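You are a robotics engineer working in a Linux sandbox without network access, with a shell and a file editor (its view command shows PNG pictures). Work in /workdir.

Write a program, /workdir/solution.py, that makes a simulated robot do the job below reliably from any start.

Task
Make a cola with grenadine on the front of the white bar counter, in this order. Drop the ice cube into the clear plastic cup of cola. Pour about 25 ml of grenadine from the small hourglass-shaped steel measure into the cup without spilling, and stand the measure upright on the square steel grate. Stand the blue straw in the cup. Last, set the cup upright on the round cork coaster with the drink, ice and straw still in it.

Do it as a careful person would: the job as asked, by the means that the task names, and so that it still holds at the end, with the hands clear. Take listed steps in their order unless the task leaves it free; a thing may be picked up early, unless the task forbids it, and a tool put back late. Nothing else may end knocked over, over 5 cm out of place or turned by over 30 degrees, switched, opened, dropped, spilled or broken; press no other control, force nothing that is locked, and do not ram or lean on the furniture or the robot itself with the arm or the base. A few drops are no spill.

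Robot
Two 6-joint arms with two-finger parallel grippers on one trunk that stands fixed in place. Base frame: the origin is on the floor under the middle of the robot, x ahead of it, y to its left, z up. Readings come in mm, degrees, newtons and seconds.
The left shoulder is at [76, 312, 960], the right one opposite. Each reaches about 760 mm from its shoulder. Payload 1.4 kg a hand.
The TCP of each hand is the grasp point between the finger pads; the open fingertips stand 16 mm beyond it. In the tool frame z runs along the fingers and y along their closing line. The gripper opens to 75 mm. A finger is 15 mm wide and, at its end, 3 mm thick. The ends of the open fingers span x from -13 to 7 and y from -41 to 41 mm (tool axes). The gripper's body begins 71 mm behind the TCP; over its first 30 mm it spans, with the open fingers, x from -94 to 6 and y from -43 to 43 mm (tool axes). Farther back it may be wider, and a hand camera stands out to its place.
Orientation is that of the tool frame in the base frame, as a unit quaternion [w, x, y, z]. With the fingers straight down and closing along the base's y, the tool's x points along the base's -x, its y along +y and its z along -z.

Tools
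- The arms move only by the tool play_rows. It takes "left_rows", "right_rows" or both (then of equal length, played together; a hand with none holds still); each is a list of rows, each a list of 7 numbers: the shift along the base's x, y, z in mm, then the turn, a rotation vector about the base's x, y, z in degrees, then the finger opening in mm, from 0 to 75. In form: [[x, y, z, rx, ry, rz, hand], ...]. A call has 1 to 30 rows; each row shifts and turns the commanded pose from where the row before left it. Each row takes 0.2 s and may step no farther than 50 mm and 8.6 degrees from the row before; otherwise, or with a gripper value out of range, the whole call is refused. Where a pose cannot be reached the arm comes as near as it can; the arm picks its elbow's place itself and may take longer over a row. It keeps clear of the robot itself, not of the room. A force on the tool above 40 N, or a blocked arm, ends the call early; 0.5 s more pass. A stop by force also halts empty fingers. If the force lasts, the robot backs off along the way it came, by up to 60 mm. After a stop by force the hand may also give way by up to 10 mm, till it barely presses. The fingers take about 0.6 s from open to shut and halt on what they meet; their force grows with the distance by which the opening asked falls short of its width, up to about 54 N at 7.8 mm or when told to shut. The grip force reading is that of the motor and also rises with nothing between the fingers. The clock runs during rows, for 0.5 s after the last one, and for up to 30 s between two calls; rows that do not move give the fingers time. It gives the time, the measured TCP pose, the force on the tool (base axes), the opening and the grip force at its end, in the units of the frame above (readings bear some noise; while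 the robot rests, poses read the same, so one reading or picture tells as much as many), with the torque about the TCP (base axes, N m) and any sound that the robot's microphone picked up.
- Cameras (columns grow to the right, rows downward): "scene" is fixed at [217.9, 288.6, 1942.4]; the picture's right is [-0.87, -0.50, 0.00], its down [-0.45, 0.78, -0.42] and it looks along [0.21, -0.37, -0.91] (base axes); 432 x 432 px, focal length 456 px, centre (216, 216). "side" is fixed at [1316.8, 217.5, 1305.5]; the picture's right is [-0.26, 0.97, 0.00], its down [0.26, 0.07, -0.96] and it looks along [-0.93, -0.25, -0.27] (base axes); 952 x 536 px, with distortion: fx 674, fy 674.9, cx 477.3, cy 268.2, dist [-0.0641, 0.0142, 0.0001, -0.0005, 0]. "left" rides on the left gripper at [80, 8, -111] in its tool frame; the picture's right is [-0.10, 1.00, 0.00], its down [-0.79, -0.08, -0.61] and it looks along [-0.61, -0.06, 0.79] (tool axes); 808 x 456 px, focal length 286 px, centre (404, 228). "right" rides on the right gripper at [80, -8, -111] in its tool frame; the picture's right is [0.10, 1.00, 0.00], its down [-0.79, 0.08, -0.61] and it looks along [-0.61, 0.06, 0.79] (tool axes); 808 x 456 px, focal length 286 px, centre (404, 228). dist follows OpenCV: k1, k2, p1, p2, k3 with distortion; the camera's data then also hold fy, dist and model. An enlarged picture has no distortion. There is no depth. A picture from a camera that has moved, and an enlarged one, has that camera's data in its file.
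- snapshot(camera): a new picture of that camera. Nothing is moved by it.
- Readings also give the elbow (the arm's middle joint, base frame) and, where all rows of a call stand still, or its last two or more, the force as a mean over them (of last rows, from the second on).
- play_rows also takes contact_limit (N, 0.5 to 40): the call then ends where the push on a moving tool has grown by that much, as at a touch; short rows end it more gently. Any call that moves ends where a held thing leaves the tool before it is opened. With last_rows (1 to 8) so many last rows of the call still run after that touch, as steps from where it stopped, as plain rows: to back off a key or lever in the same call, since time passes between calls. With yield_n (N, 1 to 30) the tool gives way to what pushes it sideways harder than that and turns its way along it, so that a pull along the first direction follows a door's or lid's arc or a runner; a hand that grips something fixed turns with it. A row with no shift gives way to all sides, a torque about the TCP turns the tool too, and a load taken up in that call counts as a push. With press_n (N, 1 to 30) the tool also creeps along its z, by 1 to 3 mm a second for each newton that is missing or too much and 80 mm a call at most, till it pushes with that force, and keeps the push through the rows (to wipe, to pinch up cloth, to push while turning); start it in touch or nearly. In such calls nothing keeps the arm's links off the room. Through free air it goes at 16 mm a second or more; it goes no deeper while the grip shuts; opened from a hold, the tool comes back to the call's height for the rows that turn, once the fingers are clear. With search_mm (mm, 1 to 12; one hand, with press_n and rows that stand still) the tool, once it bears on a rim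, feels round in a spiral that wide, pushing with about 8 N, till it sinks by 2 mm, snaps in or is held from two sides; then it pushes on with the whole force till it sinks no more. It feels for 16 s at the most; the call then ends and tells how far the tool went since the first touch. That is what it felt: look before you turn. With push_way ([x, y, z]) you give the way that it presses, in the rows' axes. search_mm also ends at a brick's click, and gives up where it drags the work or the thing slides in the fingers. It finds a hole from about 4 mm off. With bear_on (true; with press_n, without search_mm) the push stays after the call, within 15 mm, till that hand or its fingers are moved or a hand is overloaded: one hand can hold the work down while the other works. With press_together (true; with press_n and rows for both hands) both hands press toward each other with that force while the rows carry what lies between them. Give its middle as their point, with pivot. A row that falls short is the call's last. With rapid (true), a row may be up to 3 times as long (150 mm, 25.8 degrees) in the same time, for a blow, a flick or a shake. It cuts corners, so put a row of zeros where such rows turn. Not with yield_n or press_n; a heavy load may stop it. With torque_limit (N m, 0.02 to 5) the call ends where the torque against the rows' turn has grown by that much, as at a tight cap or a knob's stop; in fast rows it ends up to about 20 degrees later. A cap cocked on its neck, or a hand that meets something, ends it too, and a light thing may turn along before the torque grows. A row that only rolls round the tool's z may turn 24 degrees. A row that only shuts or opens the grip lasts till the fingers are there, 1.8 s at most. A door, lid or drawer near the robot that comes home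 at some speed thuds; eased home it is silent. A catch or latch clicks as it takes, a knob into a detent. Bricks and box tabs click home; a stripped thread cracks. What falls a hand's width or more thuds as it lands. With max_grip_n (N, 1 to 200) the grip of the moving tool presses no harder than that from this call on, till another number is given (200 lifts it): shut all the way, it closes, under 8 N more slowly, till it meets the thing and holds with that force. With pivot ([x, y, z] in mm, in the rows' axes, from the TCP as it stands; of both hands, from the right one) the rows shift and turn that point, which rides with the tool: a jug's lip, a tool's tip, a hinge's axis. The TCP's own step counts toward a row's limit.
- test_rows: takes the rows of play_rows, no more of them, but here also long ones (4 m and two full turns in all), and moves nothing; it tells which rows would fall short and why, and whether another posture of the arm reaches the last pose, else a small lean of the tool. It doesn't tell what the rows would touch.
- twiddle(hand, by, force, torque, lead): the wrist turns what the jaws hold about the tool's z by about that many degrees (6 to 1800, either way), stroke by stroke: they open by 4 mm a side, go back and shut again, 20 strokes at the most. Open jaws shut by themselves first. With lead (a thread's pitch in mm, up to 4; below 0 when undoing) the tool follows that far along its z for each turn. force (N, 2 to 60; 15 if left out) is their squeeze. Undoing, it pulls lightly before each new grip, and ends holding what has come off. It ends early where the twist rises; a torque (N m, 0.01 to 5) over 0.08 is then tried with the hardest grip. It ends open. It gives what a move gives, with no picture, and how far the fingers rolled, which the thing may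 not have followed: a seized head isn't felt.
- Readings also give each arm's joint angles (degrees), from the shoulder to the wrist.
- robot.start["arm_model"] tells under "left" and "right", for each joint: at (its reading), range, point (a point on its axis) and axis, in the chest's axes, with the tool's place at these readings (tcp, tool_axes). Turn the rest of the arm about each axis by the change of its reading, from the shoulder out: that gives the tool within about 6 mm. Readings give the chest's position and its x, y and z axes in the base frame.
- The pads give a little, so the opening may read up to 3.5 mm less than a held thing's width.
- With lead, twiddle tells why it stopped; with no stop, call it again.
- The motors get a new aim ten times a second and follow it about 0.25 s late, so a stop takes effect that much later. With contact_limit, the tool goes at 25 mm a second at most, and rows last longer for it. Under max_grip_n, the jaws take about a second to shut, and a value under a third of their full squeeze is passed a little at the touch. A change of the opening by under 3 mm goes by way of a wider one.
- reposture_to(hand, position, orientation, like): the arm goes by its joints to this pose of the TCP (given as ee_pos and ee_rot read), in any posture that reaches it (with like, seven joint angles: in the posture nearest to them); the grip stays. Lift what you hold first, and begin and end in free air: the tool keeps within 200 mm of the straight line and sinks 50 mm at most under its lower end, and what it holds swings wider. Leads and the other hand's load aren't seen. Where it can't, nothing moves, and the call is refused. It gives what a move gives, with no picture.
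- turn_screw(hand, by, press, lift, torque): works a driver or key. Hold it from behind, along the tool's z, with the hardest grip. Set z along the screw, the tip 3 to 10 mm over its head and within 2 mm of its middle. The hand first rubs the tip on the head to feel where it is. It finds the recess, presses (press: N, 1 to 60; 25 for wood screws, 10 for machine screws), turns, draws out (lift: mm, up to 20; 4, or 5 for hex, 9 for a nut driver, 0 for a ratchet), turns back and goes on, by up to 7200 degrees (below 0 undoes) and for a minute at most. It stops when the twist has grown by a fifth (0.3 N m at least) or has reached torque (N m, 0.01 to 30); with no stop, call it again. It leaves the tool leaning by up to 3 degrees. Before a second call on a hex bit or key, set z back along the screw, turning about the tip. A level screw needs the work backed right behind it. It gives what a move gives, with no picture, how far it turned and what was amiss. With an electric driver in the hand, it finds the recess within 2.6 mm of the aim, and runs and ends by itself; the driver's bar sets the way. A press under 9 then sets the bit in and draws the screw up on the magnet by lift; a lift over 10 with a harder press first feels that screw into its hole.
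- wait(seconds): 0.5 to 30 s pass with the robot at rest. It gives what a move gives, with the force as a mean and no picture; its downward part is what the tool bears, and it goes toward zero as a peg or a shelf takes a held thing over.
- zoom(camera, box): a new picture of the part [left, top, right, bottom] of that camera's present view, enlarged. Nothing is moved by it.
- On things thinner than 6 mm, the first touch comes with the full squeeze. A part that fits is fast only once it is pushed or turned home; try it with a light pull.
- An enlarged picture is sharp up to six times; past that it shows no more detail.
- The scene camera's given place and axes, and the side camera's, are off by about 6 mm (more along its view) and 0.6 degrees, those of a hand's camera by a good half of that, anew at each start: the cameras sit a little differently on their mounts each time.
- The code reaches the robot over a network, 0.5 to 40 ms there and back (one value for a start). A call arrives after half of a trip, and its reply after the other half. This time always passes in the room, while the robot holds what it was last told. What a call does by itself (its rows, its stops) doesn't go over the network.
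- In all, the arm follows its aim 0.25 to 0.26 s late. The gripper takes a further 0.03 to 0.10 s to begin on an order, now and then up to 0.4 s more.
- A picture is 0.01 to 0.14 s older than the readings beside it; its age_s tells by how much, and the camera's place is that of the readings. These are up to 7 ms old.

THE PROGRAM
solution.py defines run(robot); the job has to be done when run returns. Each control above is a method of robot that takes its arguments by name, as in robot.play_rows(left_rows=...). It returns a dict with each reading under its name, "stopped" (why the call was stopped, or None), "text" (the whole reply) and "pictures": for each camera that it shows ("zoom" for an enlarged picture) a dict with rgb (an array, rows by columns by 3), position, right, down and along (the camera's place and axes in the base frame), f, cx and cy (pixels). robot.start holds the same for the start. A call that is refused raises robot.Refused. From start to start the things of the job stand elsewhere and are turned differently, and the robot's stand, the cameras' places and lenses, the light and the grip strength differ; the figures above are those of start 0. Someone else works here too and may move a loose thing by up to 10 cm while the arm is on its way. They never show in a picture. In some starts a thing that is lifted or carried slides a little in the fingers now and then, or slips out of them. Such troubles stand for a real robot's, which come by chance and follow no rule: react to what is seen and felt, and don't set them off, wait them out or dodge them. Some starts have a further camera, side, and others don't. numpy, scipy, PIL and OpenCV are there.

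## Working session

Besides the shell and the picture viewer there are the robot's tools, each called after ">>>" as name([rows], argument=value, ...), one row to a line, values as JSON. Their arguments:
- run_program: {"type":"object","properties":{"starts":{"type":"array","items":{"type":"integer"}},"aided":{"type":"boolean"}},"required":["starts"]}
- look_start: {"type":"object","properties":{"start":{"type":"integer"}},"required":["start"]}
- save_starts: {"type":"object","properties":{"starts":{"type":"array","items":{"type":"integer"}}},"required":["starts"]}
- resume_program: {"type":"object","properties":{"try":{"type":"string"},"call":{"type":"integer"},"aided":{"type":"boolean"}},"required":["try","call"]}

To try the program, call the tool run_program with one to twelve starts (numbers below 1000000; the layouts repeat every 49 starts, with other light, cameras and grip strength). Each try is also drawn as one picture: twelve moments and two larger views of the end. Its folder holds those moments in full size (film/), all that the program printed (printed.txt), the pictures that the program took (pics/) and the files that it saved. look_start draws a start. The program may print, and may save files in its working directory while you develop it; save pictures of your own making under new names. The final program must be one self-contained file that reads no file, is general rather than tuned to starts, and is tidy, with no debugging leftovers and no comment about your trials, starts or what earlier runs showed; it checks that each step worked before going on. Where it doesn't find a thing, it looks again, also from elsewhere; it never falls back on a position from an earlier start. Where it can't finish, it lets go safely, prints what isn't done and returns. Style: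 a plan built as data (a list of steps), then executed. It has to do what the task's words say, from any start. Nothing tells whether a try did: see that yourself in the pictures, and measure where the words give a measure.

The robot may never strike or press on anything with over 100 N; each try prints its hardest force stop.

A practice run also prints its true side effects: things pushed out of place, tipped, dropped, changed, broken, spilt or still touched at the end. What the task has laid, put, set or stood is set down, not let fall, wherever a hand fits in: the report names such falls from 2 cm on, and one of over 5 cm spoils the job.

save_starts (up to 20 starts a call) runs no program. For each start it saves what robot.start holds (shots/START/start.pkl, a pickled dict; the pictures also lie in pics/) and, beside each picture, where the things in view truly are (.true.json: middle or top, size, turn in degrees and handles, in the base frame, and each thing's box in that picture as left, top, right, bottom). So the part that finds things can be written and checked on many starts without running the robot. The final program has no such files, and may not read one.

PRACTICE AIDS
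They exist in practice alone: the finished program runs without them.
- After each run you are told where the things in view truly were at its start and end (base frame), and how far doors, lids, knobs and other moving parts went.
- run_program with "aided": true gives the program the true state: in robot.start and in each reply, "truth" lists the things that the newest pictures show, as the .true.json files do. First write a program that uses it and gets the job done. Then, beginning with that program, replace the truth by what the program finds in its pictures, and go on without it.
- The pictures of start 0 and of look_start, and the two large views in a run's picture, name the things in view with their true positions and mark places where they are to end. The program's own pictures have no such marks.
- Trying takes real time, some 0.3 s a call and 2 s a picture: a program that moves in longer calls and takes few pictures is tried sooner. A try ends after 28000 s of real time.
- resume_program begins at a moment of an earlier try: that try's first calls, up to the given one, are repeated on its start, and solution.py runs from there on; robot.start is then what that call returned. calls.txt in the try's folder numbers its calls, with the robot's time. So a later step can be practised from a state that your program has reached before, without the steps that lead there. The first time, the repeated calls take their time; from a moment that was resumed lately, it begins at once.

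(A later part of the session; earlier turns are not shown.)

View /workdir/dev/m_scene.png

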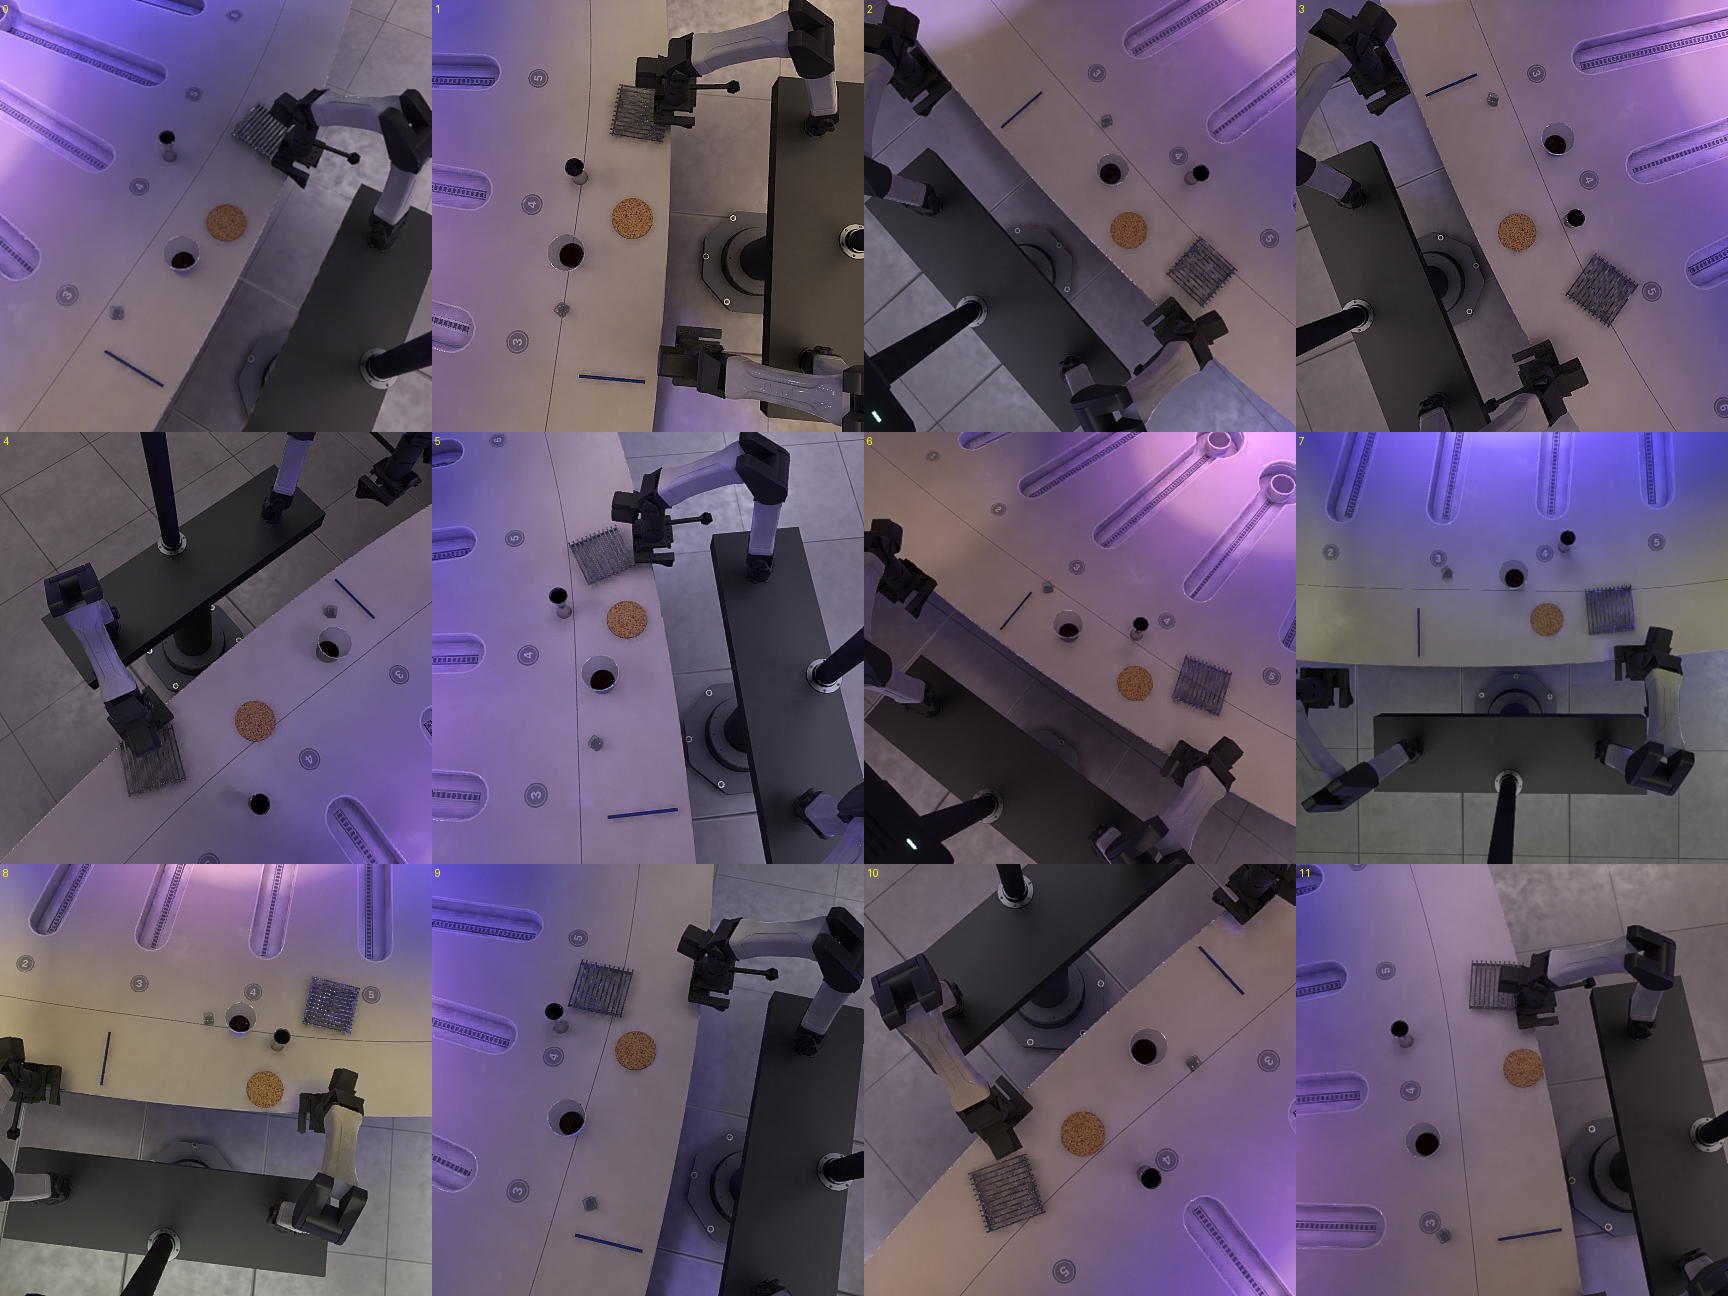

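View /workdir/dev/m_side.png

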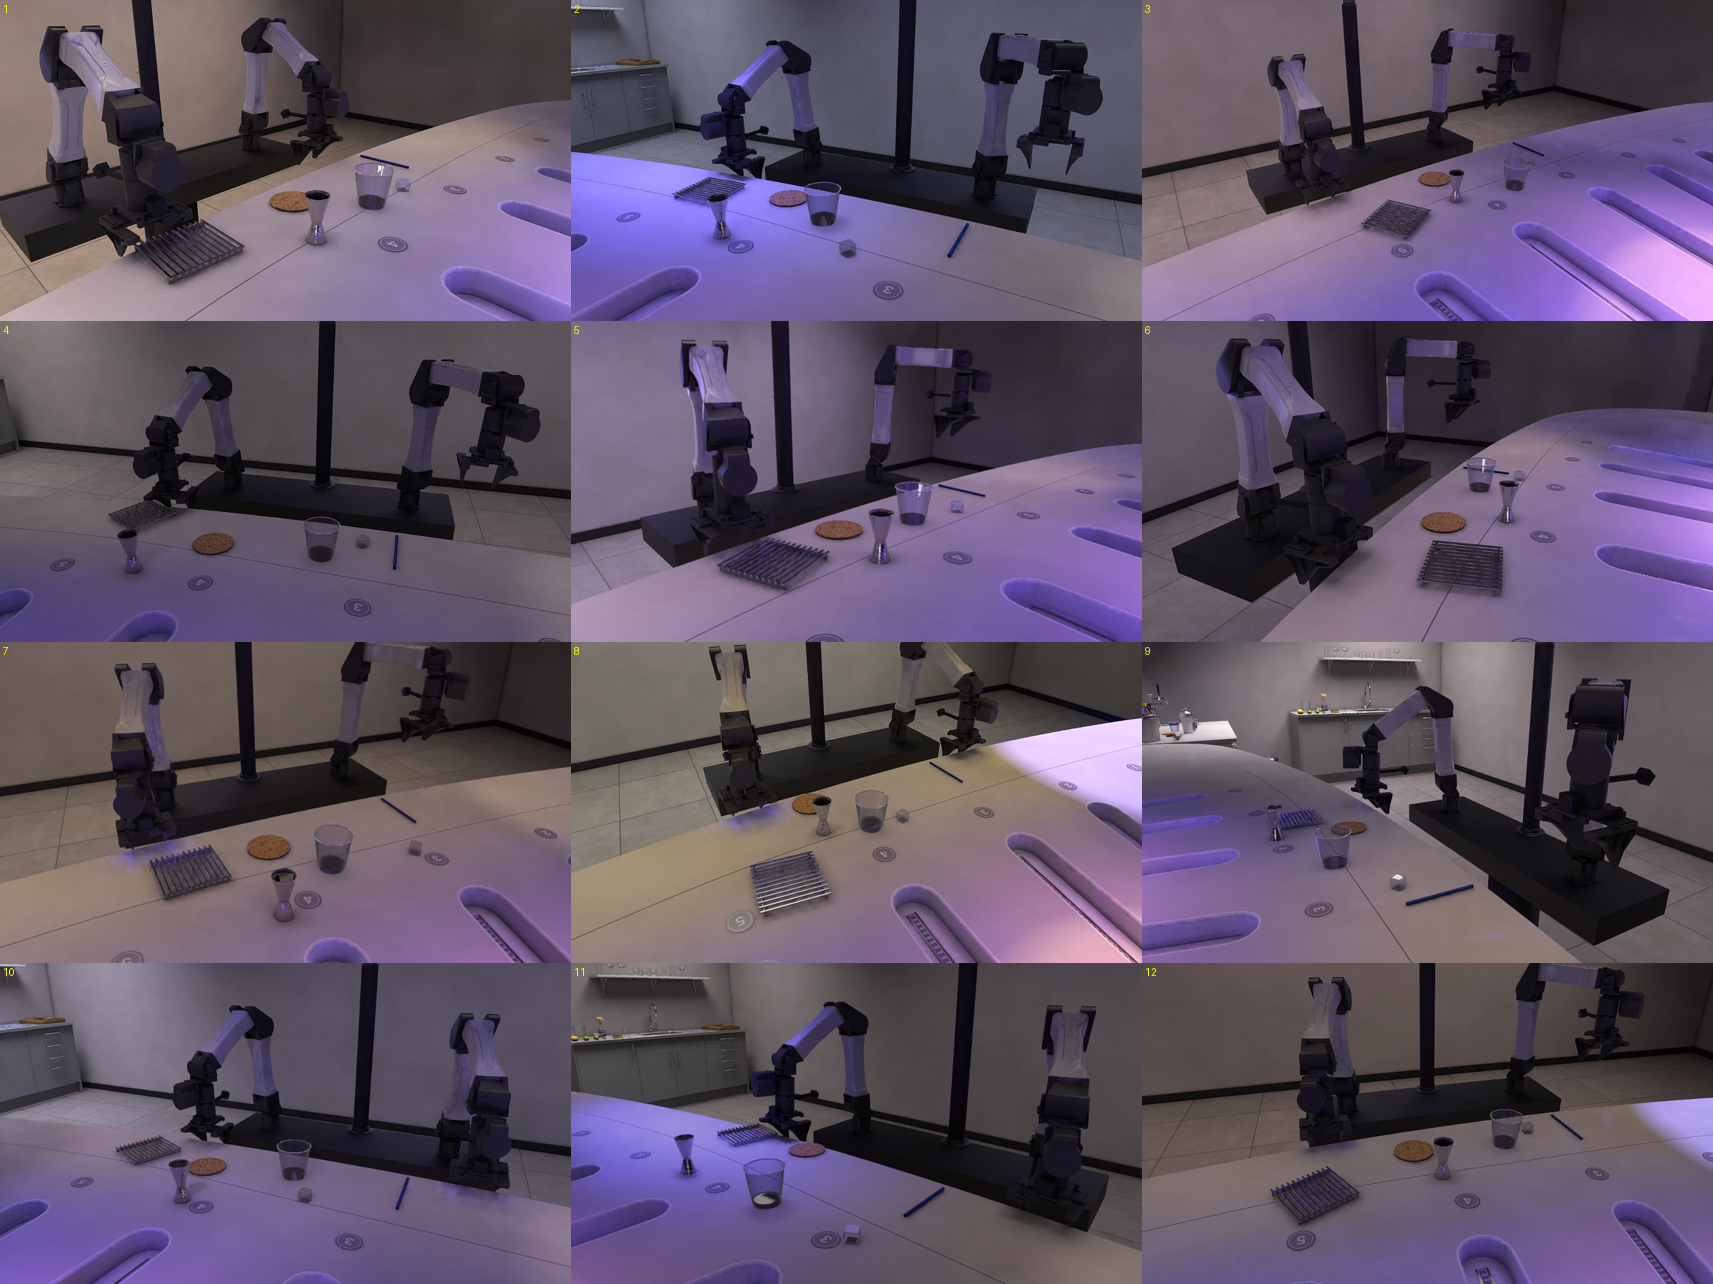

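```bash
cd /workdir; cat > solution.py <<'E'
import numpy as np, pickle
def proj(p, X):
    d=np.array(X,float)-p['position']
    return np.array([p['cx']+p['f']*(d@p['right'])/(d@p['along']), p['cy']+p['f']*(d@p['down'])/(d@p['along'])])
def run(robot):
    s=robot.start
    print(s.keys()); print(s.get('truth'))
    print([m for m in dir(robot) if not m.startswith('_')])
    T={t['name']:t for t in (s['truth'] if isinstance(s['truth'],list) else s['truth']['things'])}
    out=[]
    for cam,h in (('side',50),('scene',36)):
        for n in ['ice cube','clear plastic cup','spirit measure','drip tray grate','paper straw','coaster']:
            u=proj(s['pictures'][cam],T[n]['centre'])
            r=robot.zoom(camera=cam,box=[int(u[0]-h),int(u[1]-h),int(u[0]+h),int(u[1]+h)])
            print(n,r['text'],{k:(v if k!='rgb' else v.shape) for k,v in r['pictures']['zoom'].items()}, r.keys())
            out.append(r)
    for n in ('left','right'):
        u=proj(s['pictures']['side'],np.array(s[n+'_ee_pos'])+[0,0,80]);h=90
        r=robot.zoom(camera='side',box=[int(u[0]-h),int(u[1]-h),int(u[0]+h),int(u[1]+h)])
    r=robot.snapshot(camera='left'); print(r['text'], r.keys())
    r=robot.play_rows(left_rows=[[0,0,10,0,0,0,75]]*3); print(r['text'], r.keys(), r['pictures'].keys(), r.get('truth'))
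    r=robot.wait(seconds=1); print(r['text'], r.keys())
    r=robot.test_rows(left_rows=[[300,0,10,0,0,0,75],[300,0,10,0,0,0,75]]); print(r['text'], r.keys())
    r=robot.zoom(camera='left',box=[300,100,500,300]); print(r['text'],{k:(v if k!='rgb' else v.shape) for k,v in r['pictures']['zoom'].items()})
    r=robot.zoom(camera='scene',box=[0,0,432,432]); print(r['text'],{k:(v if k!='rgb' else v.shape) for k,v in r['pictures']['zoom'].items()})
    r=robot.zoom(camera='scene',box=[100,100,300,200]); print(r['text'],{k:(v if k!='rgb' else v.shape) for k,v in r['pictures']['zoom'].items()})
E
```

```text
(no output)
```

>>> run_program(starts=[0], aided=true)

```text
start 0: the program ran to its end; ended at 3 s after 21 calls; force stops 0; side effects: none; picture: runs/004_start0/film.png
truly, at the start (base frame, mm): ice cube middle [529.0, 188.0, 912.0], turned 29.0 degrees; clear plastic cup middle [457.0, 13.0, 941.0], turned 21.0 degrees; spirit measure middle [645.0, -232.0, 944.0], turned -151.0 degrees; drip tray grate middle [459.0, -427.0, 907.0], turned -10.0 degrees; paper straw middle [430.0, 270.0, 904.0], turned -90.0 degrees; cup lane top [457.0, 13.0, 904.0], turned 21.0 degrees; coaster middle [419.0, -133.0, 903.0], turned -37.0 degrees
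truly, at the end (base frame, mm): ice cube middle [529.0, 188.0, 912.0], turned 29.0 degrees; clear plastic cup middle [457.0, 13.0, 941.0], turned 21.0 degrees; spirit measure middle [645.0, -232.0, 944.0], turned -151.0 degrees; drip tray grate middle [459.0, -427.0, 907.0], turned -10.0 degrees; paper straw middle [430.0, 270.0, 904.0], turned -90.0 degrees; cup lane top [457.0, 13.0, 904.0], turned 21.0 degrees; coaster middle [419.0, -133.0, 903.0], turned -37.0 degrees
{'name': 'coaster', 'centre': [419.0, -133.0, 903.0], 'size': [100.0, 100.0, 6.0], 'yaw': -37.0, 'tilt': 0, 'foot_top_z': [900.0, 906.0]}]
time: 2.6
left_ee_pos: [238.4, 461.1, 1034.4]
left_ee_rot: [0.004, 0.0, 1.0, -0.001]
left_contact_force: [-0.9, -0.2, -0.8]
left_mean force: [-0.98, -0.39, -1.16]
left_moment: [0.02, 0.0, -0.02]
left_gripper_width: 75.1
left_grip_force: 0.1
left_joint angles: [-36.1, 1.4, 0.0, 90.7, 87.6, 89.7, -36.1]
left_elbow: [82.3, 315.1, 1223.7]
right_ee_pos: [294.4, -376.4, 884.6]
right_ee_rot: [0.004, -0.007, 1.0, 0.001]
right_contact_force: [1.0, -0.4, -0.2]
right_mean force: [0.04, 0.07, -0.03]
right_moment: [-0.01, 0.01, 0.02]
right_gripper_width: 75.0
right_grip_force: 0.1
right_joint angles: [-15.3, 7.3, 0.0, 119.0, 53.3, 89.8, -16.1]
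right_elbow: [111.7, -315.3, 1221.6]
chest position: [0.0, -0.1, 960.1]
chest axes: [[1.0, 0.0, 0.0], [0.0, 1.0, 0.0], [0.0, 0.0, 1.0]] dict_keys(['stopped', 'text', 'time', 'left_ee_pos', 'left_ee_rot', 'left_contact_force', 'left_mean force', 'left_moment', 'left_gripper_width', 'left_grip_force', 'left_joint angles', 'left_elbow', 'right_ee_pos', 'right_ee_rot', 'right_contact_force', 'right_mean force', 'right_moment', 'right_gripper_width', 'right_grip_force', 'right_joint angles', 'right_elbow', 'chest position', 'chest axes', 'truth', 'pictures'])
left hand would fall short: row 1, 2 (row 1: joint 4 at its end (1 is at the shoulder); short by 268.0 mm and 0.0 degrees; no clear posture reaches the last pose from here) dict_keys(['stopped', 'text', 'left hand would fall short', 'truth', 'pictures'])
2.28 times; it has an f, cx and cy of its own {'position': array([ 157. ,  469.1, 1145. ]), 'right': array([ 0.0971,  0.9953, -0.001 ]), 'down': array([ 0.783 , -0.0758,  0.6174]), 'along': array([ 0.6145, -0.0607, -0.7866]), 'f': 653.1, 'cx': 413.1, 'cy': 291.8, 'age_s': 0.016, 'rgb': (456, 808, 3)}
1.00 times; it has an f, cx and cy of its own {'position': array([ 217.9,  288.6, 1942.4]), 'right': array([-0.8655, -0.5008,  0.    ]), 'down': array([-0.4534,  0.7836, -0.4247]), 'along': array([ 0.2127, -0.3676, -0.9053]), 'f': 455.5, 'cx': 216.0, 'cy': 216.0, 'age_s': 0.034, 'rgb': (432, 432, 3)}
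2.16 times; it has an f, cx and cy of its own {'position': array([ 217.9,  288.6, 1942.4]), 'right': array([-0.8655, -0.5008,  0.    ]), 'down': array([-0.4534,  0.7836, -0.4247]), 'along': array([ 0.2127, -0.3676, -0.9053]), 'f': 983.8, 'cx': 250.6, 'cy': 358.6, 'age_s': 0.044, 'rgb': (432, 432, 3)}
```

```bash
cd /workdir; ls runs/004_start0 runs/004_start0/*/; cat runs/004_start0/calls.txt; head -c 5000 runs/004_start0/printed.txt
```

```text
runs/004_start0:
calls.txt
film
film.png
pics
printed.txt
solution.py

runs/004_start0/film/:
00_0s.png
01_0s.png
02_0s.png
03_0s.png
04_0s.png
05_0s.png
06_3s.png
07_3s.png
08_3s.png
09_3s.png
10_3s.png
11_3s.png

runs/004_start0/pics/:
000_left.json
000_left.png
000_right.json
000_right.png
000_scene.json
000_scene.png
000_side.json
000_side.png
001_zoom.json
001_zoom.png
002_zoom.json
002_zoom.png
003_zoom.json
003_zoom.png
004_zoom.json
004_zoom.png
005_zoom.json
005_zoom.png
006_zoom.json
006_zoom.png
007_zoom.json
007_zoom.png
008_zoom.json
008_zoom.png
009_zoom.json
009_zoom.png
010_zoom.json
010_zoom.png
011_zoom.json
011_zoom.png
012_zoom.json
012_zoom.png
013_zoom.json
013_zoom.png
014_zoom.json
014_zoom.png
015_left.json
015_left.png
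019_zoom.json
019_zoom.png
020_zoom.json
020_zoom.png
021_zoom.json
021_zoom.png
1 0.1 s zoom
2 0.1 s zoom
3 0.1 s zoom
4 0.1 s zoom
5 0.2 s zoom
6 0.2 s zoom
7 0.2 s zoom
8 0.2 s zoom
9 0.3 s zoom
10 0.3 s zoom
11 0.3 s zoom
12 0.3 s zoom
13 0.3 s zoom
14 0.4 s zoom
15 0.4 s snapshot
16 1.1 s play_rows
17 2.6 s wait
18 2.7 s test_rows
19 2.7 s zoom
20 2.7 s zoom
21 2.7 s zoom
dict_keys(['stopped', 'text', 'time', 'left_ee_pos', 'left_ee_rot', 'left_contact_force', 'left_moment', 'left_gripper_width', 'left_grip_force', 'left_joint angles', 'left_elbow', 'right_ee_pos', 'right_ee_rot', 'right_contact_force', 'right_moment', 'right_gripper_width', 'right_grip_force', 'right_joint angles', 'right_elbow', 'chest position', 'chest axes', 'truth', 'pictures', 'arm_model'])
[{'name': 'ice cube', 'centre': [529.0, 188.0, 912.0], 'size': [26.0, 26.0, 24.0], 'yaw': 29.0, 'tilt': 0, 'foot_top_z': [900.0, 924.0]}, {'name': 'clear plastic cup', 'centre': [457.0, 13.0, 941.0], 'size': [82.0, 80.0, 82.0], 'yaw': 21.0, 'tilt': 0, 'foot_top_z': [900.0, 982.0]}, {'name': 'spirit measure', 'centre': [645.0, -232.0, 944.0], 'size': [44.0, 42.0, 88.0], 'yaw': -151.0, 'tilt': 0, 'foot_top_z': [900.0, 988.0]}, {'name': 'drip tray grate', 'centre': [459.0, -427.0, 907.0], 'size': [136.0, 136.0, 14.0], 'yaw': -10.0, 'tilt': 0, 'foot_top_z': [900.0, 914.0]}, {'name': 'paper straw', 'centre': [430.0, 270.0, 904.0], 'size': [7.0, 7.0, 150.0], 'yaw': -90.0, 'tilt': 90, 'foot_top_z': [900.0, 907.0]}, {'name': 'cup lane', 'top': [457.0, 13.0, 904.0], 'size': [39.0, 39.0], 'yaw': 21.0}, {'name': 'coaster', 'centre': [419.0, -133.0, 903.0], 'size': [100.0, 100.0, 6.0], 'yaw': -37.0, 'tilt': 0, 'foot_top_z': [900.0, 906.0]}]
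['Refused', 'start']
ice cube 5.29 times; it has an f, cx and cy of its own {'position': array([1316.8,  217.5, 1305.5]), 'right': array([-0.2554,  0.9668,  0.    ]), 'down': array([ 0.2644,  0.0698, -0.9619]), 'along': array([-0.93  , -0.2456, -0.2734]), 'f': 3565.3, 'cx': -252.8, 'cy': -438.6, 'age_s': 0.043, 'rgb': (537, 952, 3)} dict_keys(['stopped', 'text', '5.29 times; it has an f, cx and cy of its own', 'truth', 'pictures'])
clear plastic cup 5.36 times; it has an f, cx and cy of its own {'position': array([1316.8,  217.5, 1305.5]), 'right': array([-0.2554,  0.9668,  0.    ]), 'down': array([ 0.2644,  0.0698, -0.9619]), 'along': array([-0.93  , -0.2456, -0.2734]), 'f': 3609.7, 'cx': 396.8, 'cy': -143.6, 'age_s': 0.04, 'rgb': (537, 952, 3)} dict_keys(['stopped', 'text', '5.36 times; it has an f, cx and cy of its own', 'truth', 'pictures'])
spirit measure 5.28 times; it has an f, cx and cy of its own {'position': array([1316.8,  217.5, 1305.5]), 'right': array([-0.2554,  0.9668,  0.    ]), 'down': array([ 0.2644,  0.0698, -0.9619]), 'along': array([-0.93  , -0.2456, -0.2734]), 'f': 3556.5, 'cx': 1611.9, 'cy': -326.8, 'age_s': 0.036, 'rgb': (537, 952, 3)} dict_keys(['stopped', 'text', '5.28 times; it has an f, cx and cy of its own', 'truth', 'pictures'])
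drip tray grate 5.29 times; it has an f, cx and cy of its own {'position': array([1316.8,  217.5, 1305.5]), 'right': array([-0.2554,  0.9668,  0.    ]), 'down': array([ 0.2644,  0.0698, -0.9619]), 'along': array([-0.93  , -0.2456, -0.2734]), 'f': 3565.3, 'cx': 1846.2, 'cy': -105.4, 'age_s': 0.033, 'rgb': (537, 952, 3)} dict_keys(['stopped', 'text', '5.29 times; it has an f, cx and cy of its own', 'truth', 'pictures'])
paper straw 5.28 times; it has an f, cx and cy of its own {'position': array([1316.8,  217.5, 1305.5]), 'right': array([-0.2554,  0.9668,  0.    ]), 'down': array([ 0.2644,  0.0698, -0.9619]), 'along': array([-0.93  , -0.2456, -0.2734]), 'f': 3556.5, 'cx': -604.0, 'cy': -332.6, 'age_s': 0.03, 'rgb': (537, 952, 3)} dict_keys(['stopped', 'text', '5.28 times; it has an f, cx and cy of its own', 'truth', 'pictures'])
coaster 5.35 times; it has an f, cx and cy of its own {'position': array([1316.8,  217.5, 1305.5]), 'right': array([-0.2554,  0.9668,  0.    ]), 'down': array([ 0.2644,  0.0698, -0.9619]), 'along': array([-0.93  , -0.2456, -0.2734]), 'f': 3603.7, 'cx': 863.7, 'cy': -170.1, 'age_s': 0.026, 'rgb': (537, 952, 3)} dict_keys(['stopped', 'text', '5.35 times; it has an f, cx and cy of its own', 'truth', 'pictures'])
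ice cube 6.00 times; it has an f, cx and cy of its own {'position': array([ 217.9,  288.6, 1942.4]), 'right': array([-0.8655, -0.5008,  0.    ]), 'down': array([-0.4534,  0.7836, -0.4247]), 'along': array([ 0.2127, -0.3676, -0.9053]), 'f': 2732.8, 'cx': 798.0, 'cy': -354.0, 'age_s': 0.027, 'rgb': (432, 432, 3)} dict_keys(['stopped', 'text', '6.00 times; it has an f, cx and cy of its own', 'truth', 'pictures'])
clear plastic cup 6.00 times; it has an f, cx and cy of its own {'position': array([ 217.9,  288.6, 1942.4]), 'right': array([-0.8655, -0.5008,  0.    ]), 'down': array([-0.4534,  0.7836, -0.4247]), 'along': array([ 0.2127, -0.3676, -0.9053]), 'f': 2732.8, 'cx': 396.0, 'cy': -42.0, 'age_s': 0.024, 'rgb': (432, 432, 3)} dict_keys(['stopped', 'text', '6.00 times; it has an f, cx and cy of its own', 'truth', 'pictures'])
spirit measure 6.00 times; it has an f, cx and cy of its own {'position': array([ 217.9,  288.6, 1942.4]), 'right': array([-0.8655, -0.5008,  0.    ]), 'down': array([-0.4534,  0.7836, -0.4247]), 'along': array([ 0.2127, -0.3676, -0.9053]), 'f': 2732.8, 'cx': 468.0, 'cy': 630.0, 'age_s': 0.
```

```bash
cd /workdir; cat > dev/tile.py <<'E'
import sys
from PIL import Image, ImageDraw
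# usage: tile.py out cols scale files...
out=sys.argv[1]; cols=int(sys.argv[2]); sc=float(sys.argv[3]); ims=[]
for f in sys.argv[4:]:
    im=Image.open(f).convert('RGB')
    if sc>20: k=sc/im.width
    else: k=sc
    im=im.resize((int(im.width*k),int(im.height*k)),Image.LANCZOS)
    ImageDraw.Draw(im).text((3,3),'/'.join(f.split('/')[-3:]),fill=(255,255,0)); ims.append(im)
w=max(i.width for i in ims);h=max(i.height for i in ims)
M=Image.new('RGB',(w*cols,h*((len(ims)+cols-1)//cols)))
for k,i in enumerate(ims): M.paste(i,(k%cols*w,k//cols*h))
M.save(out)
E
P=runs/004_start0/pics; python3 dev/tile.py dev/a.png 2 1 $P/00[1-4]_zoom.png $P/013_zoom.png $P/014_zoom.png;  python3 dev/tile.py dev/b.png 3 1 $P/00[7-9]_zoom.png $P/01[0-2]_zoom.png
```

```text
(no output)
```

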